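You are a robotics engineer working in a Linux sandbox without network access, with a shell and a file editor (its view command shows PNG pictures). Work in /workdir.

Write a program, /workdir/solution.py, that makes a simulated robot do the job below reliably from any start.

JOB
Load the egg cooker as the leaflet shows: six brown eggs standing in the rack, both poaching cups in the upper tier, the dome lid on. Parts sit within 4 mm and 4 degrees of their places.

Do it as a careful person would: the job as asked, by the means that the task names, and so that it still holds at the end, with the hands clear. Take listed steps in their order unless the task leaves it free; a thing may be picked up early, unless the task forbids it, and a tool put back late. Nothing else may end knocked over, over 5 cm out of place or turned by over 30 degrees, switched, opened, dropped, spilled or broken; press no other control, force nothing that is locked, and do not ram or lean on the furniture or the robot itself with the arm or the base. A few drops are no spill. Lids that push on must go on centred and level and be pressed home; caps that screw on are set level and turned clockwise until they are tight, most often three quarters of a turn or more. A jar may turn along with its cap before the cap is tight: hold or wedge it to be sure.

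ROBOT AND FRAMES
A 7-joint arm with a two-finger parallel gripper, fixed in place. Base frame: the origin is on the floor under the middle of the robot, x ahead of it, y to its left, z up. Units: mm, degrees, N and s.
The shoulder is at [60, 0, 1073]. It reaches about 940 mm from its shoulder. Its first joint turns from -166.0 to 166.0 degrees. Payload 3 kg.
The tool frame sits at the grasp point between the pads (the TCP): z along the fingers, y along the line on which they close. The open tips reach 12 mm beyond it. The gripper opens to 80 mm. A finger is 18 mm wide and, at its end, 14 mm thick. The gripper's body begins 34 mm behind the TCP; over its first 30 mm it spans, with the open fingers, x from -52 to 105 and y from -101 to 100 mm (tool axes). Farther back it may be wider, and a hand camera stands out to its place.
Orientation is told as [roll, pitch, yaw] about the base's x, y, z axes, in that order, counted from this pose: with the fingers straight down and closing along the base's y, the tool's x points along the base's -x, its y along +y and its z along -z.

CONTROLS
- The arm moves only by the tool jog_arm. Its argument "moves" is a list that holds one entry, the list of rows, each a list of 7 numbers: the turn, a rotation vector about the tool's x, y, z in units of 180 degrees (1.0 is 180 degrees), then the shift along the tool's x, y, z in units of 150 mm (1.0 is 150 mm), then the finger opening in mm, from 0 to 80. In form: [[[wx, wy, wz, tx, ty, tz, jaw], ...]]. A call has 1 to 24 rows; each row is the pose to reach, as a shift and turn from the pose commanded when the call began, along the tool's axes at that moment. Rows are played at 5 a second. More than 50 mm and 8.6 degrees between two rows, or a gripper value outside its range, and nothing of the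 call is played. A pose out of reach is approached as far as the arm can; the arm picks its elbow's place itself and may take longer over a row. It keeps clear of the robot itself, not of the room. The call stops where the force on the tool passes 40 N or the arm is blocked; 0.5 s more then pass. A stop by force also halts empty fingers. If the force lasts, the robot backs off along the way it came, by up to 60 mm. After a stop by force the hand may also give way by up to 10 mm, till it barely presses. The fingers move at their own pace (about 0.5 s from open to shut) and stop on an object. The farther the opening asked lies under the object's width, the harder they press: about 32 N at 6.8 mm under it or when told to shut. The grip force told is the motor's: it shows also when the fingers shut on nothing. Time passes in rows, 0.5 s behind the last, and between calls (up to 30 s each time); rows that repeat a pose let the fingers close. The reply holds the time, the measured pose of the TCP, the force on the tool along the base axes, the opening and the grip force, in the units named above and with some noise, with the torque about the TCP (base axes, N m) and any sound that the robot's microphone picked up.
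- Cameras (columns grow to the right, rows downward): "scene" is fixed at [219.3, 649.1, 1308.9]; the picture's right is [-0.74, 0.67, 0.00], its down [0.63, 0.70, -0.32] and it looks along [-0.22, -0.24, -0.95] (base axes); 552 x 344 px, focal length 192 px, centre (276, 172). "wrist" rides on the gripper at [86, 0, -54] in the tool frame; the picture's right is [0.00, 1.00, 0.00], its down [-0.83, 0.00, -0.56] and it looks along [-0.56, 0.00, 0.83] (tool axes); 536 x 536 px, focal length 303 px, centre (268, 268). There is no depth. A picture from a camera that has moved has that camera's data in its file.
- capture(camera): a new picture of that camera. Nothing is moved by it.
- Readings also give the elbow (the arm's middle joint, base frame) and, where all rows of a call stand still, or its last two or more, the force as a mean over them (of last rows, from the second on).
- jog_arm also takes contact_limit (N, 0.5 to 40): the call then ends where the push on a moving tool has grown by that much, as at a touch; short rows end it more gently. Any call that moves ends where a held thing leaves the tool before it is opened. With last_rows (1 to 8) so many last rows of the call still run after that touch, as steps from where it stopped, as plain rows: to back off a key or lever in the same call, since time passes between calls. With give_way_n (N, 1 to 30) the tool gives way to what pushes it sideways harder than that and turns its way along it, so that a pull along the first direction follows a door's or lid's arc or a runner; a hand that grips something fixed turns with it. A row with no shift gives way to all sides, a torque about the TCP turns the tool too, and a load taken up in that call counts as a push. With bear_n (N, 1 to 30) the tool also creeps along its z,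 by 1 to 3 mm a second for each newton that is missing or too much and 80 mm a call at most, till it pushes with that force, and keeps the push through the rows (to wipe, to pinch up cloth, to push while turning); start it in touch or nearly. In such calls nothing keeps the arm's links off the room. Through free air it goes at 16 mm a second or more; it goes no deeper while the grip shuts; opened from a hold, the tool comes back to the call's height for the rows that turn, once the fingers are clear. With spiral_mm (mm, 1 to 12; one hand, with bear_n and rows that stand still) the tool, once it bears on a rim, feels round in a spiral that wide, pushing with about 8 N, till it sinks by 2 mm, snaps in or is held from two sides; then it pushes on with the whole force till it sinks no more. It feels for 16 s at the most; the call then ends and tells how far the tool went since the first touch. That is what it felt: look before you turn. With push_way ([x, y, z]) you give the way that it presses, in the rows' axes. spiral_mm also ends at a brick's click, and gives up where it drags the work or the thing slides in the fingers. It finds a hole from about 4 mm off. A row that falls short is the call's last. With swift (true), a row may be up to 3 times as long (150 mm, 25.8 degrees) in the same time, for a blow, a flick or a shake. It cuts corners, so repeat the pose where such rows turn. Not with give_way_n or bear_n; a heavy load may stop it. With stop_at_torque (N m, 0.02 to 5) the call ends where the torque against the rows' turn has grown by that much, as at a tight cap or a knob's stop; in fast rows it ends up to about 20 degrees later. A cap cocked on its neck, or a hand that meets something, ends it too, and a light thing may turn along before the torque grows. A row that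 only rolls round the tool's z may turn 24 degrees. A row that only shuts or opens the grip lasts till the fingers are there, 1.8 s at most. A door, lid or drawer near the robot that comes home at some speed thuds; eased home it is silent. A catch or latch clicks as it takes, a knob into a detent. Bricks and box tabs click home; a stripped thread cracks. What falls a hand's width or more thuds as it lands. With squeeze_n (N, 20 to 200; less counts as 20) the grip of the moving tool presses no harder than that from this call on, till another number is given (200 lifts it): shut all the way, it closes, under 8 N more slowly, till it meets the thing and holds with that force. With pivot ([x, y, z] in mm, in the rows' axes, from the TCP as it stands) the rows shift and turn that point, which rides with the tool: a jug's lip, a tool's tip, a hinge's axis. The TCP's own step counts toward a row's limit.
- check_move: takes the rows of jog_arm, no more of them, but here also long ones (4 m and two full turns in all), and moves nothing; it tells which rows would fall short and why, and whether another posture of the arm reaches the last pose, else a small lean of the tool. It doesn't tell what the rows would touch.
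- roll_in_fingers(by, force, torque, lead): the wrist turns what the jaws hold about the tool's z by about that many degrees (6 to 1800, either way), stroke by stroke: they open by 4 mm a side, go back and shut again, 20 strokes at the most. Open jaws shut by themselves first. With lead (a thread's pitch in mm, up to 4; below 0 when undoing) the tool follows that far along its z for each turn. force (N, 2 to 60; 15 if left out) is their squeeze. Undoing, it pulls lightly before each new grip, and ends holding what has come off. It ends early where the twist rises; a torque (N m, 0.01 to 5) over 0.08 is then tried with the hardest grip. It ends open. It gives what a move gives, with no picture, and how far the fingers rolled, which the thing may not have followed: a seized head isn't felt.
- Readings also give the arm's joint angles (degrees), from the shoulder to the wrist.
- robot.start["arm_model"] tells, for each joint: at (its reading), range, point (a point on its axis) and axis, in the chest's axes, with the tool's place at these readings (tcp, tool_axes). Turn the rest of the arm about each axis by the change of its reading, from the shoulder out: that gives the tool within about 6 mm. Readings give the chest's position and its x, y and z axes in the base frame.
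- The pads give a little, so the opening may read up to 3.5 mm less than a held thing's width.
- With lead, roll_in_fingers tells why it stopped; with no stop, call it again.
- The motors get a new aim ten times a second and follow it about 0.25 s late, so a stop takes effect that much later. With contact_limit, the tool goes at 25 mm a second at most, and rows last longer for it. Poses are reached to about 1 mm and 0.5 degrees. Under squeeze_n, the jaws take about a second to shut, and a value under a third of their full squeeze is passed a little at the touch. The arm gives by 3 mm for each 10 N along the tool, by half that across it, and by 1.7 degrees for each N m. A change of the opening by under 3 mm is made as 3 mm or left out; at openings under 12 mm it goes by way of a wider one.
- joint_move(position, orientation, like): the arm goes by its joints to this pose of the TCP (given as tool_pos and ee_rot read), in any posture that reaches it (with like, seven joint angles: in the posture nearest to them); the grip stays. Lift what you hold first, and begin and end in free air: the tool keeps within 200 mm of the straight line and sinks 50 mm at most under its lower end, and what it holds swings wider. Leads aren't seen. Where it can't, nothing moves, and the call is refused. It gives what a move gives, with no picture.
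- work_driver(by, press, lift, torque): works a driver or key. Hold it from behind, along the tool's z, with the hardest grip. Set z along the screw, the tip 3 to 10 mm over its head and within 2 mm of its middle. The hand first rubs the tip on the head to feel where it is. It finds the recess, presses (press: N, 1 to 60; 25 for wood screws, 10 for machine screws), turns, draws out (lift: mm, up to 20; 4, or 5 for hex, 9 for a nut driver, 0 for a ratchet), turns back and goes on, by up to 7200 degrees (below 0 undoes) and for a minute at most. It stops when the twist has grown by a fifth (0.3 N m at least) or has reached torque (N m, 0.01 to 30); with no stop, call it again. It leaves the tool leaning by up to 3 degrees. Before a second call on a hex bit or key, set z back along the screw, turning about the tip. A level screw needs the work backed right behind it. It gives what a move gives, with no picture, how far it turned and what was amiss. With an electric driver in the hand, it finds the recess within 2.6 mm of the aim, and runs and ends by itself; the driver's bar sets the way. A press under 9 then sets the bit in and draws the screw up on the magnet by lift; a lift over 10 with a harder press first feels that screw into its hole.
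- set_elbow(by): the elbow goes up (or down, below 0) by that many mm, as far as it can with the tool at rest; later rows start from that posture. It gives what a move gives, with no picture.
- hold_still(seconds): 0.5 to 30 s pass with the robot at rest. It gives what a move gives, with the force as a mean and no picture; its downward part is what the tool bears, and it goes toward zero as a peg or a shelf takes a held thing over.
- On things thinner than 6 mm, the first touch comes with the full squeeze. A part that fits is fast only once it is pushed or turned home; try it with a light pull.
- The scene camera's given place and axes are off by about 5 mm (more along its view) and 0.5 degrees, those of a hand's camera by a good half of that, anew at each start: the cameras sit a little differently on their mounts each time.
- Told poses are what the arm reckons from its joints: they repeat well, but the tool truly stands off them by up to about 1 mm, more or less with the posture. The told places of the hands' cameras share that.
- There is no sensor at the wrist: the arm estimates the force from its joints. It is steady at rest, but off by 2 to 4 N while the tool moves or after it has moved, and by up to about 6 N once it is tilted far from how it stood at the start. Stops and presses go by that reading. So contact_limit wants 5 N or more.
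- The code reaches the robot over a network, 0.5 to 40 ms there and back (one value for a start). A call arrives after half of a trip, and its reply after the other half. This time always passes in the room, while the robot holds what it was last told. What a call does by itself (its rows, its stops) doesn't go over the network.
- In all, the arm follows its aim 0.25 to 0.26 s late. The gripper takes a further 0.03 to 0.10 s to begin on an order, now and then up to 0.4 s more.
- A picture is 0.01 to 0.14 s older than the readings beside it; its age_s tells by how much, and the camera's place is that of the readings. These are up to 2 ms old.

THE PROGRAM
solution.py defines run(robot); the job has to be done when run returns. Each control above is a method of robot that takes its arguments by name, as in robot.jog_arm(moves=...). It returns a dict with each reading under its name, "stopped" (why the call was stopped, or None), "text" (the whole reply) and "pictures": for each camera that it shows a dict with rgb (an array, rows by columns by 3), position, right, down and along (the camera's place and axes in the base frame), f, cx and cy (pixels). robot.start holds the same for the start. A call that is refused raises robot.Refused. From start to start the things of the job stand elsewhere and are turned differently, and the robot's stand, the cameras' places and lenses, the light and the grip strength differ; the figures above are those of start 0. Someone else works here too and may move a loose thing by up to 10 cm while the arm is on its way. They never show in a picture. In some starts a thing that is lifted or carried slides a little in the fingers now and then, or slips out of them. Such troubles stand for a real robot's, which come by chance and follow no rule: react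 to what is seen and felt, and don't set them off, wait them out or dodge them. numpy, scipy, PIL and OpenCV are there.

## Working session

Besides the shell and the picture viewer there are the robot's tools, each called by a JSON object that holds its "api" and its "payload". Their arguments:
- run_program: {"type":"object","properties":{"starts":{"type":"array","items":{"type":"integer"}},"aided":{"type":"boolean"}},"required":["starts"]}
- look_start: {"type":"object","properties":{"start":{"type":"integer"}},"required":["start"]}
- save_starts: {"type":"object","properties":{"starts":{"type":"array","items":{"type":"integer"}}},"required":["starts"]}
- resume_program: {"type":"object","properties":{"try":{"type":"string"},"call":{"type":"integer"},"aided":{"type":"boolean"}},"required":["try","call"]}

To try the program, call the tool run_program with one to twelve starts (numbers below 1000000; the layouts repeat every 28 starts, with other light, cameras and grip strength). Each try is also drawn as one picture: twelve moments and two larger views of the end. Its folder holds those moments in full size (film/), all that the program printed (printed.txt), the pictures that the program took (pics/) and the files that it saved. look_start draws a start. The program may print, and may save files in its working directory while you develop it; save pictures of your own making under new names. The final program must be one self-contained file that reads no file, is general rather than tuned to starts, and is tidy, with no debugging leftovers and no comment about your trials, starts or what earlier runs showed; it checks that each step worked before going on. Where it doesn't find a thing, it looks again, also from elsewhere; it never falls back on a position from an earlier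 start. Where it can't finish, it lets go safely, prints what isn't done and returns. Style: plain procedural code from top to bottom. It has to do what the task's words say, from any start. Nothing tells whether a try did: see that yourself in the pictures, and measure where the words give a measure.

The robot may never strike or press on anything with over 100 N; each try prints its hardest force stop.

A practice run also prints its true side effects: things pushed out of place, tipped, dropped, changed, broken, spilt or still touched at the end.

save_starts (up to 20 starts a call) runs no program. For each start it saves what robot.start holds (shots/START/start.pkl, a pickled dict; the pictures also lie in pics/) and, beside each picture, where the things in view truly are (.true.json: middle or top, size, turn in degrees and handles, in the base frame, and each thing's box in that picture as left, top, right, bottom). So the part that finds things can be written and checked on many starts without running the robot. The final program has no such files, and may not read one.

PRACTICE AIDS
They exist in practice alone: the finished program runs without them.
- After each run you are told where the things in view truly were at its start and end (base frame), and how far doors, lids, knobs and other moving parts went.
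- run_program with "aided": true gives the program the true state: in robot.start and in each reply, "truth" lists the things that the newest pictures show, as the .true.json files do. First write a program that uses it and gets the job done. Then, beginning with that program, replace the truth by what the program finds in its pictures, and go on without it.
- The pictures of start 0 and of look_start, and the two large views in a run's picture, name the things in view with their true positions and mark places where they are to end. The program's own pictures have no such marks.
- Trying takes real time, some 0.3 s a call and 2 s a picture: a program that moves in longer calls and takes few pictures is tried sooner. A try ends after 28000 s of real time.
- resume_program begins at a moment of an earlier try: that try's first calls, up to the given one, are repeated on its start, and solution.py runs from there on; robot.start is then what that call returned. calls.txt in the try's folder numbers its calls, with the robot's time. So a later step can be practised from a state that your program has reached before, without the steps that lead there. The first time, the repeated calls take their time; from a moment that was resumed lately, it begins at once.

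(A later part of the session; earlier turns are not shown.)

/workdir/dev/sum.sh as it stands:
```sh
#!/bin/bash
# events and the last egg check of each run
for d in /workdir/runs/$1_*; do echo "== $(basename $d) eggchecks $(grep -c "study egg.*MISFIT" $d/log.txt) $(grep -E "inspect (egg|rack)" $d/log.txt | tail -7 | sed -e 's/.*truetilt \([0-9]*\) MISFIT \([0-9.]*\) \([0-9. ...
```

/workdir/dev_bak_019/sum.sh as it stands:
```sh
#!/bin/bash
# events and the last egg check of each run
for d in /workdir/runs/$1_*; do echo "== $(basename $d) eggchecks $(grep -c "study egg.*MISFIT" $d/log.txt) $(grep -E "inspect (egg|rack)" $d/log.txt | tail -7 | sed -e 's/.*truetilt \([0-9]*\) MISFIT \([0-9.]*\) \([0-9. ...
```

{"api": "run_program", "payload": {"starts": [54,55,56,57,58,59,60,61,62,63,64,65], "aided": true}}

```text
start 54: the program ran to its end; ended at 789 s after 407 calls; force stops 0; side effects: none; picture: runs/027_start54/film.png
truly, at the start (base frame, mm): egg cooker base middle [389.0, 598.0, 770.0], turned -51.0 degrees; egg rack middle [271.0, 853.0, 773.0], turned -28.0 degrees; brown egg middle [81.0, 724.0, 783.0], turned -41.0 degrees; brown egg middle [129.0, 684.0, 783.0], turned -41.0 degrees; brown egg middle [177.0, 645.0, 783.0], turned -41.0 degrees; brown egg middle [121.0, 772.0, 783.0], turned -41.0 degrees; brown egg middle [169.0, 732.0, 783.0], turned -41.0 degrees; brown egg middle [216.0, 692.0, 783.0], turned -41.0 degrees; upper tier middle [507.0, 373.0, 801.0], turned -23.0 degrees; poaching cup middle [606.0, 245.0, 762.0], turned -43.0 degrees; poaching cup middle [675.0, 318.0, 762.0], turned -43.0 degrees; dome lid middle [650.0, 525.0, 789.0], turned -43.0 degrees; pink egg holder middle [149.0, 708.0, 756.0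], turned -40.0 degrees; grey cutting board middle [213.0, 784.0, 744.0], turned -40.0 degrees
truly, at the end (base frame, mm): egg cooker base middle [389.0, 598.0, 770.0], turned -51.0 degrees; egg rack middle [389.0, 599.0, 809.0], turned -51.0 degrees; upper tier middle [388.0, 598.0, 845.0], turned -51.0 degrees; poaching cup middle [417.0, 565.0, 860.0], turned 14.0 degrees; poaching cup middle [360.0, 632.0, 860.0], turned 14.0 degrees; dome lid middle [388.0, 597.0, 903.0], turned -22.0 degrees; pink egg holder middle [149.0, 709.0, 756.0], turned -40.0 degrees; grey cutting board middle [213.0, 784.0, 744.0], turned -40.0 degrees; black cutting board middle [619.0, 412.0, 744.0], turned -43.0 degrees; egg cooker leaflet middle [652.0, 867.0, 873.0], turned -47.0 degrees
The egg cooker is loaded.

start 55: the program ran to its end; ended at 892 s after 455 calls; force stops 0; side effects: none; picture: runs/027_start55/film.png
truly, at the start (base frame, mm): egg cooker base middle [385.0, 612.0, 770.0], turned -45.0 degrees; egg rack middle [280.0, 847.0, 773.0], turned -30.0 degrees; brown egg middle [86.0, 725.0, 783.0], turned -42.0 degrees; brown egg middle [133.0, 683.0, 783.0], turned -43.0 degrees; brown egg middle [179.0, 642.0, 783.0], turned -43.0 degrees; brown egg middle [128.0, 771.0, 783.0], turned -43.0 degrees; brown egg middle [174.0, 729.0, 783.0], turned -43.0 degrees; brown egg middle [220.0, 688.0, 783.0], turned -42.0 degrees; upper tier middle [475.0, 389.0, 801.0], turned -28.0 degrees; poaching cup middle [564.0, 253.0, 762.0], turned -48.0 degrees; poaching cup middle [638.0, 321.0, 762.0], turned -48.0 degrees; dome lid middle [629.0, 528.0, 789.0], turned -48.0 degrees; pink egg holder middle [153.0, 706.0, 756.0], turned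 -42.0 degrees
truly, at the end (base frame, mm): egg cooker base middle [385.0, 612.0, 770.0], turned -45.0 degrees; egg rack middle [386.0, 613.0, 809.0], turned -45.0 degrees; brown egg middle [399.0, 664.0, 807.0], turned 102.0 degrees; brown egg middle [436.0, 627.0, 807.0], turned -28.0 degrees; upper tier middle [385.0, 612.0, 845.0], turned -45.0 degrees; poaching cup middle [416.0, 581.0, 860.0], turned 15.0 degrees; poaching cup middle [355.0, 644.0, 860.0], turned 12.0 degrees; dome lid middle [385.0, 612.0, 903.0], turned -27.0 degrees; pink egg holder middle [153.0, 706.0, 756.0], turned -42.0 degrees; grey cutting board middle [220.0, 780.0, 744.0], turned -42.0 degrees; black cutting board middle [590.0, 418.0, 744.0], turned -48.0 degrees; egg cooker leaflet middle [589.0, 925.0, 873.0], turned -42.0 degrees
The egg cooker is loaded.

start 56: the program ran to its end; ended at 776 s after 397 calls; force stops 0; side effects: none; picture: runs/027_start56/film.png
truly, at the start (base frame, mm): egg cooker base middle [404.0, 612.0, 770.0], turned -44.0 degrees; egg rack middle [274.0, 855.0, 773.0], turned -28.0 degrees; brown egg middle [85.0, 726.0, 783.0], turned -41.0 degrees; brown egg middle [132.0, 686.0, 783.0], turned -41.0 degrees; brown egg middle [180.0, 646.0, 783.0], turned -41.0 degrees; brown egg middle [124.0, 773.0, 783.0], turned -41.0 degrees; brown egg middle [172.0, 733.0, 783.0], turned -41.0 degrees; brown egg middle [219.0, 694.0, 783.0], turned -41.0 degrees; upper tier middle [497.0, 385.0, 801.0], turned -27.0 degrees; poaching cup middle [588.0, 252.0, 762.0], turned -47.0 degrees; poaching cup middle [661.0, 320.0, 762.0], turned -47.0 degrees; dome lid middle [648.0, 528.0, 789.0], turned -47.0 degrees; black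 cutting board middle [611.0, 417.0, 744.0], turned -47.0 degrees
truly, at the end (base frame, mm): egg cooker base middle [404.0, 612.0, 770.0], turned -44.0 degrees; egg rack middle [405.0, 613.0, 809.0], turned -45.0 degrees; upper tier middle [404.0, 612.0, 845.0], turned -44.0 degrees; poaching cup middle [435.0, 581.0, 860.0], turned 17.0 degrees; poaching cup middle [373.0, 643.0, 860.0], turned 8.0 degrees; dome lid middle [404.0, 612.0, 903.0], turned -25.0 degrees; grey cutting board middle [216.0, 786.0, 744.0], turned -40.0 degrees; pink egg holder middle [152.0, 710.0, 756.0], turned -40.0 degrees; black cutting board middle [611.0, 417.0, 744.0], turned -47.0 degrees; egg cooker leaflet middle [683.0, 862.0, 873.0], turned -42.0 degrees
The egg cooker is loaded.

start 57: the program ran to its end; ended at 889 s after 466 calls; force stops 0; side effects: none; picture: runs/027_start57/film.png
truly, at the start (base frame, mm): egg cooker base middle [361.0, 582.0, 770.0], turned -42.0 degrees; egg rack middle [283.0, 850.0, 773.0], turned -34.0 degrees; brown egg middle [81.0, 742.0, 783.0], turned -47.0 degrees; brown egg middle [124.0, 697.0, 783.0], turned -47.0 degrees; brown egg middle [167.0, 653.0, 783.0], turned -47.0 degrees; brown egg middle [126.0, 785.0, 783.0], turned -47.0 degrees; brown egg middle [169.0, 740.0, 783.0], turned -47.0 degrees; brown egg middle [212.0, 696.0, 783.0], turned -47.0 degrees; upper tier middle [485.0, 383.0, 801.0], turned -28.0 degrees; poaching cup middle [574.0, 247.0, 762.0], turned -48.0 degrees; poaching cup middle [648.0, 314.0, 762.0], turned -48.0 degrees; dome lid middle [640.0, 522.0, 789.0], turned -48.0 degrees; black cutting board middle [600.0, 412.0, 744.0], turned -48.0 degrees; grater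 crank middle [885.0, 255.0, 752.0], turned -153.0 degrees
truly, at the end (base frame, mm): egg cooker base middle [361.0, 582.0, 770.0], turned -42.0 degrees; egg rack middle [361.0, 584.0, 809.0], turned -42.0 degrees; upper tier middle [361.0, 582.0, 845.0], turned -42.0 degrees; poaching cup middle [394.0, 553.0, 860.0], turned 18.0 degrees; poaching cup middle [328.0, 612.0, 860.0], turned 15.0 degrees; dome lid middle [361.0, 582.0, 903.0], turned -24.0 degrees; pink egg holder middle [147.0, 719.0, 756.0], turned -46.0 degrees; grey cutting board middle [218.0, 788.0, 744.0], turned -46.0 degrees; black cutting board middle [600.0, 412.0, 744.0], turned -48.0 degrees
The egg cooker is loaded.

start 58: the program ran to its end; ended at 764 s after 391 calls; force stops 0; side effects: none; picture: runs/027_start58/film.png
truly, at the start (base frame, mm): egg cooker base middle [408.0, 613.0, 770.0], turned -38.0 degrees; egg rack middle [274.0, 834.0, 773.0], turned -35.0 degrees; brown egg middle [71.0, 728.0, 783.0], turned -47.0 degrees; brown egg middle [114.0, 683.0, 783.0], turned -48.0 degrees; brown egg middle [156.0, 637.0, 783.0], turned -48.0 degrees; brown egg middle [116.0, 770.0, 783.0], turned -47.0 degrees; brown egg middle [159.0, 725.0, 783.0], turned -47.0 degrees; brown egg middle [201.0, 680.0, 783.0], turned -47.0 degrees; upper tier middle [510.0, 365.0, 801.0], turned -22.0 degrees; poaching cup middle [612.0, 239.0, 762.0], turned -42.0 degrees; poaching cup middle [679.0, 313.0, 762.0], turned -42.0 degrees; dome lid middle [650.0, 519.0, 789.0], turned -42.0 degrees; pink egg holder middle [136.0, 704.0, 756.0], turned -47.0 degrees
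truly, at the end (base frame, mm): egg cooker base middle [408.0, 613.0, 770.0], turned -38.0 degrees; egg rack middle [409.0, 614.0, 809.0], turned -39.0 degrees; upper tier middle [408.0, 614.0, 845.0], turned -39.0 degrees; poaching cup middle [442.0, 587.0, 860.0], turned 27.0 degrees; poaching cup middle [374.0, 641.0, 860.0], turned 27.0 degrees; dome lid middle [409.0, 613.0, 903.0], turned -21.0 degrees; grey cutting board middle [209.0, 772.0, 744.0], turned -47.0 degrees; egg cooker leaflet middle [558.0, 920.0, 873.0], turned -40.0 degrees; pink egg holder middle [136.0, 703.0, 756.0], turned -47.0 degrees; black cutting board middle [621.0, 406.0, 744.0], turned -42.0 degrees
The egg cooker is loaded.

start 59: the program ran to its end; ended at 820 s after 424 calls; force stops 0; side effects: none; picture: runs/027_start59/film.png
truly, at the start (base frame, mm): egg cooker base middle [378.0, 590.0, 770.0], turned -44.0 degrees; egg rack middle [297.0, 855.0, 773.0], turned -34.0 degrees; brown egg middle [95.0, 747.0, 783.0], turned -47.0 degrees; brown egg middle [138.0, 702.0, 783.0], turned -47.0 degrees; brown egg middle [181.0, 657.0, 783.0], turned -47.0 degrees; brown egg middle [140.0, 790.0, 783.0], turned -47.0 degrees; brown egg middle [183.0, 745.0, 783.0], turned -47.0 degrees; brown egg middle [226.0, 700.0, 783.0], turned -47.0 degrees; upper tier middle [508.0, 357.0, 801.0], turned -19.0 degrees; poaching cup middle [618.0, 237.0, 762.0], turned -39.0 degrees; poaching cup middle [680.0, 315.0, 762.0], turned -39.0 degrees; dome lid middle [638.0, 519.0, 789.0], turned -39.0 degrees; black cutting board middle [617.0, 404.0, 744.0], turned -39.0 degrees
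truly, at the end (base frame, mm): egg cooker base middle [378.0, 590.0, 770.0], turned -44.0 degrees; egg rack middle [379.0, 592.0, 809.0], turned -44.0 degrees; upper tier middle [378.0, 591.0, 845.0], turned -44.0 degrees; poaching cup middle [410.0, 560.0, 860.0], turned 25.0 degrees; poaching cup middle [347.0, 622.0, 860.0], turned 24.0 degrees; dome lid middle [377.0, 590.0, 903.0], turned -17.0 degrees; pink egg holder middle [161.0, 724.0, 756.0], turned -45.0 degrees; grey cutting board middle [233.0, 792.0, 744.0], turned -46.0 degrees; black cutting board middle [617.0, 404.0, 744.0], turned -39.0 degrees
The egg cooker is loaded.

start 60: the program ran to its end; ended at 819 s after 421 calls; force stops 0; side effects: none; picture: runs/027_start60/film.png
truly, at the start (base frame, mm): egg cooker base middle [385.0, 612.0, 770.0], turned -45.0 degrees; egg rack middle [277.0, 855.0, 773.0], turned -28.0 degrees; brown egg middle [87.0, 726.0, 783.0], turned -41.0 degrees; brown egg middle [135.0, 687.0, 783.0], turned -41.0 degrees; brown egg middle [182.0, 647.0, 783.0], turned -41.0 degrees; brown egg middle [127.0, 774.0, 783.0], turned -41.0 degrees; brown egg middle [175.0, 734.0, 783.0], turned -41.0 degrees; brown egg middle [222.0, 694.0, 783.0], turned -41.0 degrees; upper tier middle [491.0, 390.0, 801.0], turned -25.0 degrees; poaching cup middle [587.0, 260.0, 762.0], turned -45.0 degrees; poaching cup middle [657.0, 331.0, 762.0], turned -45.0 degrees; dome lid middle [637.0, 539.0, 789.0], turned -45.0 degrees
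truly, at the end (base frame, mm): egg cooker base middle [385.0, 612.0, 770.0], turned -45.0 degrees; egg rack middle [386.0, 613.0, 809.0], turned -45.0 degrees; brown egg middle [399.0, 663.0, 807.0], turned -70.0 degrees; upper tier middle [386.0, 613.0, 845.0], turned -45.0 degrees; poaching cup middle [418.0, 583.0, 860.0], turned 12.0 degrees; poaching cup middle [355.0, 645.0, 860.0], turned 15.0 degrees; dome lid middle [386.0, 612.0, 903.0], turned -19.0 degrees; pink egg holder middle [154.0, 712.0, 756.0], turned -40.0 degrees; grey cutting board middle [219.0, 787.0, 744.0], turned -40.0 degrees; egg cooker leaflet middle [640.0, 863.0, 873.0], turned -43.0 degrees; black cutting board middle [604.0, 427.0, 744.0], turned -45.0 degrees
The egg cooker is loaded.

start 61: the program ran to its end; ended at 766 s after 397 calls; force stops 0; side effects: none; picture: runs/027_start61/film.png
truly, at the start (base frame, mm): egg cooker base middle [385.0, 612.0, 770.0], turned -45.0 degrees; egg rack middle [286.0, 845.0, 773.0], turned -39.0 degrees; brown egg middle [76.0, 754.0, 783.0], turned -51.0 degrees; brown egg middle [115.0, 706.0, 783.0], turned -52.0 degrees; brown egg middle [154.0, 658.0, 783.0], turned -52.0 degrees; brown egg middle [124.0, 793.0, 783.0], turned -52.0 degrees; brown egg middle [163.0, 745.0, 783.0], turned -51.0 degrees; brown egg middle [202.0, 697.0, 783.0], turned -51.0 degrees; upper tier middle [482.0, 397.0, 801.0], turned -28.0 degrees; poaching cup middle [570.0, 261.0, 762.0], turned -48.0 degrees; poaching cup middle [645.0, 327.0, 762.0], turned -48.0 degrees; dome lid middle [638.0, 535.0, 789.0], turned -48.0 degrees; pink egg holder middle [139.0, 725.0, 756.0], turned -51.0 degrees
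truly, at the end (base frame, mm): egg cooker base middle [385.0, 612.0, 770.0], turned -45.0 degrees; egg rack middle [386.0, 613.0, 809.0], turned -45.0 degrees; brown egg middle [400.0, 663.0, 807.0], turned -78.0 degrees; upper tier middle [386.0, 612.0, 845.0], turned -45.0 degrees; poaching cup middle [417.0, 581.0, 860.0], turned 11.0 degrees; poaching cup middle [355.0, 644.0, 860.0], turned 5.0 degrees; dome lid middle [386.0, 613.0, 903.0], turned -27.0 degrees; grey cutting board middle [217.0, 788.0, 744.0], turned -51.0 degrees; pink egg holder middle [139.0, 726.0, 756.0], turned -50.0 degrees; black cutting board middle [597.0, 426.0, 744.0], turned -48.0 degrees; egg cooker leaflet middle [674.0, 854.0, 873.0], turned -45.0 degrees
The egg cooker is loaded.

start 62: the program ran to its end; ended at 794 s after 408 calls; force stops 0; side effects: none; picture: runs/027_start62/film.png
truly, at the start (base frame, mm): egg cooker base middle [349.0, 583.0, 770.0], turned -42.0 degrees; egg rack middle [276.0, 846.0, 773.0], turned -36.0 degrees; brown egg middle [71.0, 744.0, 783.0], turned -48.0 degrees; brown egg middle [112.0, 698.0, 783.0], turned -49.0 degrees; brown egg middle [154.0, 652.0, 783.0], turned -49.0 degrees; brown egg middle [116.0, 785.0, 783.0], turned -48.0 degrees; brown egg middle [158.0, 740.0, 783.0], turned -48.0 degrees; brown egg middle [200.0, 694.0, 783.0], turned -48.0 degrees; upper tier middle [483.0, 382.0, 801.0], turned -28.0 degrees; poaching cup middle [570.0, 246.0, 762.0], turned -48.0 degrees; poaching cup middle [645.0, 312.0, 762.0], turned -48.0 degrees; dome lid middle [638.0, 520.0, 789.0], turned -48.0 degrees; black cutting board middle [598.0, 410.0, 744.0], turned -48.0 degrees
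truly, at the end (base frame, mm): egg cooker base middle [349.0, 583.0, 770.0], turned -42.0 degrees; egg rack middle [349.0, 584.0, 809.0], turned -43.0 degrees; upper tier middle [349.0, 583.0, 845.0], turned -43.0 degrees; poaching cup middle [381.0, 553.0, 860.0], turned 17.0 degrees; poaching cup middle [316.0, 613.0, 860.0], turned 11.0 degrees; dome lid middle [350.0, 583.0, 903.0], turned -25.0 degrees; pink egg holder middle [134.0, 719.0, 756.0], turned -47.0 degrees; grey cutting board middle [209.0, 786.0, 744.0], turned -48.0 degrees; black cutting board middle [598.0, 410.0, 744.0], turned -48.0 degrees
The egg cooker is loaded.

start 63: the program ran to its end; ended at 801 s after 407 calls; force stops 0; side effects: none; picture: runs/027_start63/film.png
truly, at the start (base frame, mm): egg cooker base middle [361.0, 585.0, 770.0], turned -34.0 degrees; egg rack middle [260.0, 859.0, 773.0], turned -31.0 degrees; brown egg middle [65.0, 739.0, 783.0], turned -43.0 degrees; brown egg middle [111.0, 697.0, 783.0], turned -43.0 degrees; brown egg middle [156.0, 655.0, 783.0], turned -43.0 degrees; brown egg middle [107.0, 785.0, 783.0], turned -43.0 degrees; brown egg middle [153.0, 743.0, 783.0], turned -43.0 degrees; brown egg middle [198.0, 701.0, 783.0], turned -43.0 degrees; upper tier middle [516.0, 349.0, 801.0], turned -23.0 degrees; poaching cup middle [616.0, 222.0, 762.0], turned -43.0 degrees; poaching cup middle [685.0, 295.0, 762.0], turned -43.0 degrees; dome lid middle [658.0, 501.0, 789.0], turned -43.0 degrees; black cutting board middle [628.0, 389.0, 744.0], turned -43.0 degrees
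truly, at the end (base frame, mm): egg cooker base middle [361.0, 585.0, 770.0], turned -34.0 degrees; egg rack middle [362.0, 586.0, 809.0], turned -35.0 degrees; upper tier middle [362.0, 585.0, 845.0], turned -35.0 degrees; poaching cup middle [398.0, 561.0, 860.0], turned 36.0 degrees; poaching cup middle [326.0, 612.0, 860.0], turned 30.0 degrees; dome lid middle [363.0, 587.0, 903.0], turned -20.0 degrees; pink egg holder middle [131.0, 720.0, 756.0], turned -42.0 degrees; grey cutting board middle [199.0, 793.0, 744.0], turned -43.0 degrees; egg cooker leaflet middle [547.0, 920.0, 873.0], turned -51.0 degrees
The egg cooker is loaded.

start 64: the program ran to its end; ended at 834 s after 440 calls; force stops 0; side effects: none; picture: runs/027_start64/film.png
truly, at the start (base frame, mm): egg cooker base middle [357.0, 601.0, 770.0], turned -44.0 degrees; egg rack middle [260.0, 864.0, 773.0], turned -27.0 degrees; brown egg middle [72.0, 733.0, 783.0], turned -40.0 degrees; brown egg middle [120.0, 693.0, 783.0], turned -40.0 degrees; brown egg middle [168.0, 654.0, 783.0], turned -40.0 degrees; brown egg middle [112.0, 780.0, 783.0], turned -40.0 degrees; brown egg middle [159.0, 741.0, 783.0], turned -40.0 degrees; brown egg middle [207.0, 702.0, 783.0], turned -40.0 degrees; upper tier middle [475.0, 376.0, 801.0], turned -24.0 degrees; poaching cup middle [572.0, 247.0, 762.0], turned -44.0 degrees; poaching cup middle [642.0, 319.0, 762.0], turned -44.0 degrees; dome lid middle [620.0, 526.0, 789.0], turned -44.0 degrees; black cutting board middle [587.0, 413.0, 744.0], turned -44.0 degrees
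truly, at the end (base frame, mm): egg cooker base middle [357.0, 601.0, 770.0], turned -44.0 degrees; egg rack middle [358.0, 602.0, 809.0], turned -45.0 degrees; upper tier middle [357.0, 602.0, 845.0], turned -44.0 degrees; poaching cup middle [389.0, 571.0, 860.0], turned 19.0 degrees; poaching cup middle [325.0, 633.0, 860.0], turned 13.0 degrees; dome lid middle [357.0, 601.0, 903.0], turned -19.0 degrees; pink egg holder middle [140.0, 716.0, 756.0], turned -40.0 degrees; grey cutting board middle [203.0, 794.0, 744.0], turned -39.0 degrees; black cutting board middle [587.0, 413.0, 744.0], turned -44.0 degrees
The egg cooker is loaded.

start 65: the program ran to its end; ended at 787 s after 403 calls; force stops 0; side effects: none; picture: runs/027_start65/film.png
truly, at the start (base frame, mm): egg cooker base middle [358.0, 577.0, 770.0], turned -42.0 degrees; egg rack middle [270.0, 840.0, 773.0], turned -35.0 degrees; brown egg middle [67.0, 734.0, 783.0], turned -47.0 degrees; brown egg middle [109.0, 689.0, 783.0], turned -47.0 degrees; brown egg middle [152.0, 644.0, 783.0], turned -48.0 degrees; brown egg middle [112.0, 777.0, 783.0], turned -47.0 degrees; brown egg middle [154.0, 732.0, 783.0], turned -47.0 degrees; brown egg middle [197.0, 687.0, 783.0], turned -47.0 degrees; upper tier middle [490.0, 376.0, 801.0], turned -22.0 degrees; poaching cup middle [592.0, 250.0, 762.0], turned -42.0 degrees; poaching cup middle [659.0, 325.0, 762.0], turned -42.0 degrees; dome lid middle [630.0, 531.0, 789.0], turned -42.0 degrees; black cutting board middle [602.0, 417.0, 744.0], turned -42.0 degrees
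truly, at the end (base frame, mm): egg cooker base middle [358.0, 577.0, 770.0], turned -42.0 degrees; egg rack middle [359.0, 578.0, 809.0], turned -42.0 degrees; upper tier middle [358.0, 577.0, 845.0], turned -42.0 degrees; poaching cup middle [391.0, 548.0, 860.0], turned 24.0 degrees; poaching cup middle [325.0, 607.0, 860.0], turned 13.0 degrees; dome lid middle [359.0, 576.0, 903.0], turned -21.0 degrees; pink egg holder middle [131.0, 710.0, 756.0], turned -47.0 degrees; grey cutting board middle [205.0, 779.0, 744.0], turned -47.0 degrees; black cutting board middle [602.0, 417.0, 744.0], turned -42.0 degrees
The egg cooker is loaded.
```

```bash
cd /workdir && dev/sum.sh 027; grep -h "support tier" runs/027_*/log.txt | awk '{print $5, $NF}' | sort | uniq -c | sort -k3 -n | head -30
```

```text
== 027_start54 eggchecks 6 0(1.6,0.2) 2(0.2,1.6) 1(0.4,1.0) 0(0.3,1.2) 1(0.3,0.1) 1(0.3,1.6) 1(0.3,1.4)  The egg cooker is loaded.
== 027_start55 eggchecks 8 0(1.9,0.2) 1(0.1,1.5) 2(0.5,1.2) 2(0.2,1.2) 1(0.3,0.9) 2(0.4,2.0) 1(0.3,0.5)  The egg cooker is loaded.
== 027_start56 eggchecks 6 0(1.8,0.2) 2(0.4,1.4) 1(0.3,0.7) 2(0.1,1.8) 2(0.1,2.4) 2(0.3,1.3) 2(0.3,1.8)  The egg cooker is loaded.
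== 027_start57 eggchecks 8 0(1.7,0.1) 2(0.3,1.6) 1(0.5,0.9) 1(0.3,0.9) 3(0.4,2.1) 0(0.2,0.7) 1(0.2,1.9)  The egg cooker is loaded.
  89.1 #15 MOVED? egg rack [275.0, 803.0, 773.0] -34.0 0 48
== 027_start58 eggchecks 6 0(1.7,0.5) 1(0.4,0.4) 1(0.4,1.6) 2(0.4,0.8) 2(0.4,1.5) 2(0.1,1.4) 1(0.2,0.5)  The egg cooker is loaded.
== 027_start59 eggchecks 7 0(1.3,0.3) 2(0.4,1.3) 1(0.2,0.9) 1(0.2,1.0) 0(0.2,0.6) 1(0.2,1.9) 2(0.3,0.8)  The egg cooker is loaded.
== 027_start60 eggchecks 6 0(1.5,0.1) 2(0.4,1.2) 2(0.1,1.1) 1(0.2,1.9) 2(0.5,0.7) 1(0.4,1.7) 1(0.3,1.4)  The egg cooker is loaded.
== 027_start61 eggchecks 6 0(1.7,0.3) 2(0.4,1.2) 2(0.5,1.3) 1(0.4,1.8) 2(0.3,0.8) 1(0.1,1.4) 1(0.2,1.1)  The egg cooker is loaded.
== 027_start62 eggchecks 6 0(1.6,0.7) 1(0.3,1.3) 2(0.4,2.2) 1(0.0,0.6) 2(0.2,2.1) 2(0.2,2.4) 1(0.2,1.4)  The egg cooker is loaded.
 596.8 #86 STOP stopped in row 6: the held thing left the tool; the commanded pose is now the measured one [644.7, 311.7, 817.8] 44.5 [-0.5, -1.3, -0.2]
 598.6 #86 SLIPPED in take [644.7, 311.7, 817.8] 44.5
 616.1 #89 HUNT cup True [644.1 310.6 748.5] yaw -0.0 tilt(0.9 1.2) ERR (-0.7 -0.1 1.0) yaw - truetilt 0 share 0.91 [([570.0, 246.0, 762.0], 0), ([645.0, 311.0, 762.0], 0)]
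== 027_start63 eggchecks 7 0(1.5,0.6) 2(0.6,2.0) 2(0.5,1.9) 1(0.5,0.7) 1(0.4,0.3) 2(0.2,1.9) 1(0.2,1.6)  The egg cooker is loaded.
== 027_start64 eggchecks 7 0(0.8,0.4) 1(0.3,1.0) 1(0.3,0.5) 3(0.3,2.6) 3(0.3,2.4) 1(0.3,2.0) 1(0.3,0.9)  The egg cooker is loaded.
== 027_start65 eggchecks 6 0(1.6,0.5) 1(0.4,0.7) 1(0.4,1.0) 1(0.8,1.1) 1(0.2,0.5) 1(0.5,1.3) 2(0.5,0.9)  The egg cooker is loaded.
 605.9 #83 MOVED? poaching cup [697.0, 408.0, 762.0] -41.0 0 91
     15 False 0.00
      1 False 0.42
      2 False 0.44
      2 False 0.48
      1 False 0.49
      1 False 0.50
      1 True 0.51
      1 True 0.52
      1 True 0.53
      2 True 0.54
      2 True 0.57
      1 True 0.60
      1 True 0.61
      3 True 0.63
      1 True 0.64
      2 True 0.65
      1 True 0.66
      4 True 0.67
      2 True 0.68
      2 True 0.69
      1 True 0.70
      1 True 0.71
      1 True 0.73
      1 True 0.74
      2 True 0.75
      1 True 0.77
      1 True 0.80
      2 True 0.81
      1 True 0.82
      2 True 0.83
```

View /workdir/runs/027_start57/film.png

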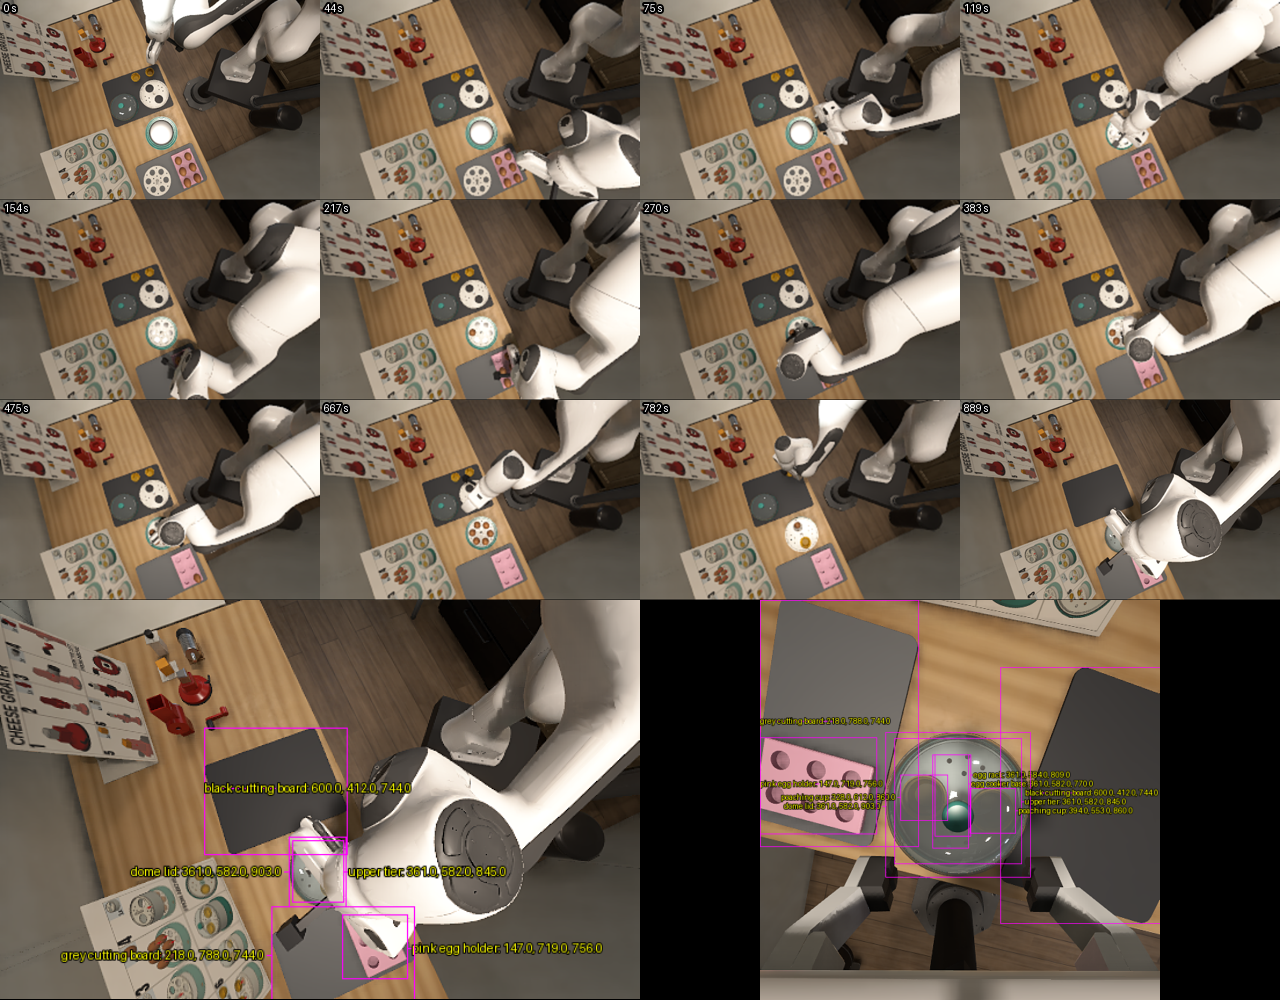

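```bash
cd /workdir && for d in runs/*; do [ -f $d/log.txt ] || continue; if grep -q "DROP" $d/log.txt; then continue; fi; g=$(grep -E "GAP|SLIPPED|held thing left" $d/log.txt | cut -c1-150); [ -n "$g" ] && { echo "== $d"; echo "$g"; }; done | head -120
```

```text
== runs/015_start5
 373.6 #54 SLIPPED in take [123.5, 792.7, 787.4] 54.4
== runs/018_start22
 642.2 #94 STOP stopped in row 12: the held thing left the tool; the commanded pose is now the measured one [476.7, 462.4, 969.8] 33.4 [-0.4, 1.4, -0.
 642.2 #94 GAP cup 57.3 -> 33.4 from [612. 235. 818.] to [476.7, 462.4, 969.8] taken [612. 235. 779.]
 645.4 #94 SLIPPED in put [476.7, 462.4, 969.8] 33.4
== runs/026_start46
1110.2 #165 STOP stopped in row 9: the held thing left the tool; the commanded pose is now the measured one [588.4, 421.9, 959.0] 39.4 [-0.4, 0.8, 1.7
1110.2 #165 GAP cup 56.7 -> 39.4 from [657. 314. 818.] to [588.4, 421.9, 959.0] taken [657. 314. 778.]
1112.4 #165 SLIPPED in put [588.4, 421.9, 959.0] 39.4
1205.2 #176 SLIPPED in take [580.1, 249.8, 778.1] 0.0
1246.0 #181 STOP stopped in row 10: the held thing left the tool; the commanded pose is now the measured one [500.6, 477.6, 960.2] 27.5 [-1.2, -0.3, 0
1246.0 #181 GAP cup 56.7 -> 27.5 from [521. 313. 818.] to [500.6, 477.6, 960.2] taken [521. 313. 778.]
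1248.8 #181 SLIPPED in put [500.6, 477.6, 960.2] 27.5
== runs/027_start62
 596.8 #86 STOP stopped in row 6: the held thing left the tool; the commanded pose is now the measured one [644.7, 311.7, 817.8] 44.5 [-0.5, -1.3, -0.
 598.6 #86 SLIPPED in take [644.7, 311.7, 817.8] 44.5
```

```bash
cd /workdir && ls runs | wc -l; ls runs | sed 's/_start.*//' | uniq -c | tr '\n' ';'; cat dev/exp_drop.py; grep -h "lid" runs/027_*/log.txt | grep -E "grip|study" | cut -c1-190 | head -40
```

```text
97
      1 002;      1 004;      1 005;      1 006;      6 007;      1 008;      4 009;      1 010;      4 011;      1 012;      1 013;      1 014;      4 015;      2 016;      8 017;     12 018;      6 019;      8 020;      6 021;      1 022;      1 023;      6 024;      4 025;      4 026;     12 027;
# ================= practice: let parts fall on purpose
_D = SimpleNamespace(rng=None, rows=0, at=None, left=dict(DROPS))
_jog = _R.jog_arm
def _jog_drop(s, **k):
    if _D.rng is None: _D.rng = np.random.default_rng(int(s.start["pictures"]["scene"]["rgb"].astype(int).sum()))
    if not state.held: _D.at = None; return _jog(s, **k)
    if _D.at is None:
        _D.rows = 0; _D.at = int(_D.rng.integers(*ROWS)) if _D.left.get(state.held.kind, 0) > 0 else 10**6
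    rows = k["moves"][0]
    if _D.rows + len(rows) <= _D.at:
        _D.rows += len(rows); return _jog(s, **k)
    n = _D.at - _D.rows; wide = GRIPS[state.held.kind].width + 12
    cut = rows[:n + 3]; cut = cut + [cut[-1]] * (n + 4 - len(cut))
    r = dict(_jog(s, moves=[[row[:6] + [wide if i >= n else row[6]] for i, row in enumerate(cut)]], **{a: b for a, b in k.items() if a != 'moves'}))
    _log("DROP", state.held.kind, "row", _D.at, r["tool_pos"]); _D.left[state.held.kind] -= 1
    r["finger_gap"], r["stopped"] = 0.0, "dropped"; _D.at = None
    return r
_R.jog_arm = _jog_drop
if NO_EGGS:
    _install, _inspect = install, inspect
    def install(kind, slot):
        if kind != "egg": _install(kind, slot)
    def inspect(kind):
        if kind != "egg": _inspect(kind)
 749.2 #104 study lid 0 (40, 25) [649.5 525.3 748.7] yaw -0.0 tilt(0.2 -0.2) ERR (-0.4 0.2 0.7) yaw - truetilt 0 share 0.76 
 764.0 #105   grip lid [-31.4  -0.1  67.8] [388.1 596.9 912.0] yaw 21.7 tilt(0.1 -0.1) ERR (0.1 0.9 1.0) yaw - truetilt 0 share 0.65 gap 30.7
 785.8 #107 study lid 0 (60, 25) [387.4 597.9 861.9] yaw 21.3 tilt(0.4 -0.3) ERR (-0.3 0.7 -0.1) yaw - truetilt 0 share 0.38 MISFIT 0.9 0.5
 847.8 #119 study lid 0 (40, 25) [629.9 527.7 748.9] yaw -0.0 tilt(0.2 -0.0) ERR (1.1 -0.3 0.9) yaw - truetilt 0 share 0.72 
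 861.1 #120   grip lid [-32.1   0.   68. ] [385.5 611.7 911.2] yaw 20.8 tilt(0.2 0.1) ERR (0.7 -0.2 1.2) yaw - truetilt 0 share 0.66 gap 30.8
 888.6 #122 study lid 0 (60, 25) [385.9 611.6 862.8] yaw 20.8 tilt(0.2 0.1) ERR (1.0 -0.4 0.8) yaw - truetilt 0 share 0.55 MISFIT 1.4 0.2
 735.4 #104 study lid 0 (40, 25) [648.0 527.9 750.2] yaw -0.0 tilt(0.4 0.0) ERR (0.3 -0.0 2.2) yaw - truetilt 0 share 0.76 
 748.1 #105   grip lid [-31.6  -0.4  68.3] [403.7 612.0 913.8] yaw 21.9 tilt(0.3 0.1) ERR (-0.1 0.1 1.8) yaw - truetilt 0 share 0.53 gap 30.6
 773.6 #107 study lid 0 (60, 25) [404.0 612.5 864.1] yaw 21.9 tilt(0.1 -0.2) ERR (0.1 0.3 2.1) yaw - truetilt 0 share 0.68 MISFIT 1.2 0.2
 851.3 #122 study lid 0 (40, 25) [640.1 522.1 748.8] yaw -0.0 tilt(0.3 0.0) ERR (0.3 0.1 0.8) yaw - truetilt 0 share 0.72 
 866.0 #123   grip lid [-31.1  -0.5  67.7] [360.5 581.7 911.1] yaw 23.9 tilt(-0.3 -0.1) ERR (0.3 0.6 1.1) yaw - truetilt 1 share 0.63 gap 30.7
 885.8 #125 study lid 0 (60, 25) [361.0 582.3 862.5] yaw 24.4 tilt(0.2 -0.2) ERR (0.2 0.2 0.5) yaw - truetilt 0 share 0.53 MISFIT 1.2 0.3
 729.4 #103 study lid 0 (40, 25) [649.4 519.0 748.4] yaw -0.0 tilt(0.2 -0.2) ERR (-0.5 -0.1 0.4) yaw - truetilt 0 share 0.79 
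 741.9 #104   grip lid [-31.3  -0.3  68.3] [407.0 612.5 911.7] yaw 21.2 tilt(0.1 0.1) ERR (-0.9 -0.4 -0.3) yaw - truetilt 0 share 0.64 gap 30.5
 761.6 #106 study lid 0 (60, 25) [408.1 612.7 862.3] yaw 21.3 tilt(0.1 0.1) ERR (-0.8 -0.2 0.3) yaw - truetilt 0 share 0.63 MISFIT 1.1 0.2
 780.3 #108 study lid 0 (40, 25) [638.6 518.9 749.1] yaw -0.0 tilt(0.2 -0.1) ERR (0.8 -0.2 1.1) yaw - truetilt 0 share 0.78 
 795.2 #109   grip lid [-31.6  -0.3  68.5] [379.1 591.0 912.2] yaw 21.0 tilt(-0.2 -0.2) ERR (0.9 0.9 1.2) yaw - truetilt 1 share 0.66 gap 30.8
 817.4 #111 study lid 0 (60, 25) [377.2 589.3 861.8] yaw 21.4 tilt(0.3 0.5) ERR (0.4 -0.3 -0.2) yaw - truetilt 0 share 0.47 MISFIT 2.0 0.6
 747.6 #104 study lid 0 (40, 25) [636.5 538.6 749.4] yaw -0.0 tilt(0.2 -0.0) ERR (-0.4 -0.5 1.4) yaw - truetilt 0 share 0.77 
 760.4 #105   grip lid [-35.5   2.9  72.5] [387.0 609.2 906.3] yaw 21.0 tilt(-1.7 -0.3) ERR (-0.2 -2.1 0.2) yaw - truetilt 2 share 0.58 gap 30.6
 761.7 #106   grip lid [-35.5   2.9  72.5] [385.9 612.1 912.6] yaw 21.0 tilt(-0.2 0.1) ERR (-0.2 -1.8 -0.4) yaw - truetilt 2 share 0.71 gap 30.6
 783.6 #108 study lid 0 (60, 25) [385.3 614.8 863.1] yaw 21.0 tilt(0.1 -0.0) ERR (-0.6 -0.2 1.1) yaw - truetilt 0 share 0.40 MISFIT 2.7 0.1
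 794.5 #109   grip lid [-31.9  -0.1  67.7] [385.2 612.4 912.1] yaw 24.2 tilt(-0.0 -0.1) ERR (0.1 0.3 1.1) yaw - truetilt 0 share 0.75 gap 30.9
 816.1 #111 study lid 0 (60, 25) [385.5 611.8 864.0] yaw 24.2 tilt(0.3 0.0) ERR (-0.2 -0.1 2.0) yaw - truetilt 0 share 0.54 MISFIT 1.8 0.3
 729.8 #102 study lid 0 (40, 25) [637.3 535.3 749.8] yaw -0.0 tilt(0.2 -0.1) ERR (-0.5 0.2 1.8) yaw - truetilt 0 share 0.80 
 742.5 #103   grip lid [-31.8  -0.1  68.1] [385.1 611.0 913.1] yaw 21.3 tilt(0.1 -0.1) ERR (-0.8 -0.1 2.1) yaw - truetilt 0 share 0.62 gap 30.7
 762.5 #105 study lid 0 (60, 25) [386.2 612.2 863.5] yaw 21.3 tilt(-0.2 0.1) ERR (0.1 -0.7 1.5) yaw - truetilt 0 share 0.42 MISFIT 1.2 0.2
 757.4 #109 study lid 0 (40, 25) [638.2 520.1 749.0] yaw -0.0 tilt(0.2 -0.1) ERR (0.3 0.0 1.0) yaw - truetilt 0 share 0.77 
 770.4 #110   grip lid [-31.6   0.1  68. ] [348.4 582.9 911.4] yaw 23.6 tilt(-0.1 0.3) ERR (0.3 0.1 0.4) yaw - truetilt 1 share 0.59 gap 30.8
 791.3 #112 study lid 0 (65, 25) [350.0 582.6 863.5] yaw 23.5 tilt(-0.1 -0.1) ERR (-0.1 -0.5 1.5) yaw - truetilt 0 share 0.53 MISFIT 1.9 0.1
 759.1 #107 study lid 0 (40, 25) [657.9 501.5 749.3] yaw -0.0 tilt(0.2 -0.1) ERR (0.0 0.4 1.3) yaw - truetilt 0 share 0.79 
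 772.2 #108   grip lid [-36.    4.7  74.7] [365.0 582.0 904.2] yaw 21.7 tilt(-4.2 0.8) ERR (-1.0 -1.4 -1.0) yaw - truetilt 4 share 0.68 gap 30.5
 774.1 #109   grip lid [-36.    4.7  74.7] [361.3 584.9 912.1] yaw 21.8 tilt(-0.1 0.3) ERR (-0.8 -0.9 -0.9) yaw - truetilt 1 share 0.66 gap 30.5
 797.5 #111 study lid 0 (60, 25) [362.4 586.8 863.0] yaw 21.8 tilt(0.3 0.2) ERR (-0.4 -0.0 1.0) yaw - truetilt 0 share 0.47 MISFIT 2.0 0.4
 798.1 #111 study lid 0 (40, 25) [620.1 525.1 748.6] yaw -0.0 tilt(0.3 -0.0) ERR (0.4 -0.9 0.6) yaw - truetilt 0 share 0.78 
 811.1 #112   grip lid [-31.8  -0.4  68. ] [357.0 600.6 910.8] yaw 24.8 tilt(-0.2 -0.2) ERR (0.9 0.4 0.8) yaw - truetilt 1 share 0.58 gap 30.8
 830.6 #114 study lid 0 (60, 25) [358.0 600.6 862.3] yaw 24.8 tilt(0.1 -0.2) ERR (1.1 -0.5 0.3) yaw - truetilt 0 share 0.38 MISFIT 1.2 0.2
 746.2 #104 study lid 0 (40, 25) [629.7 530.4 749.4] yaw -0.0 tilt(0.2 -0.0) ERR (-0.1 -0.6 1.4) yaw - truetilt 0 share 0.63 
 761.0 #105   grip lid [-31.8   0.1  68. ] [357.6 576.1 912.6] yaw 21.6 tilt(0.1 0.2) ERR (-0.4 0.2 1.6) yaw - truetilt 0 share 0.55 gap 30.7
 784.0 #107 study lid 0 (60, 25) [358.1 576.2 863.0] yaw 21.6 tilt(0.3 -0.1) ERR (-0.7 0.1 1.0) yaw - truetilt 0 share 0.53 MISFIT 1.1 0.3
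```

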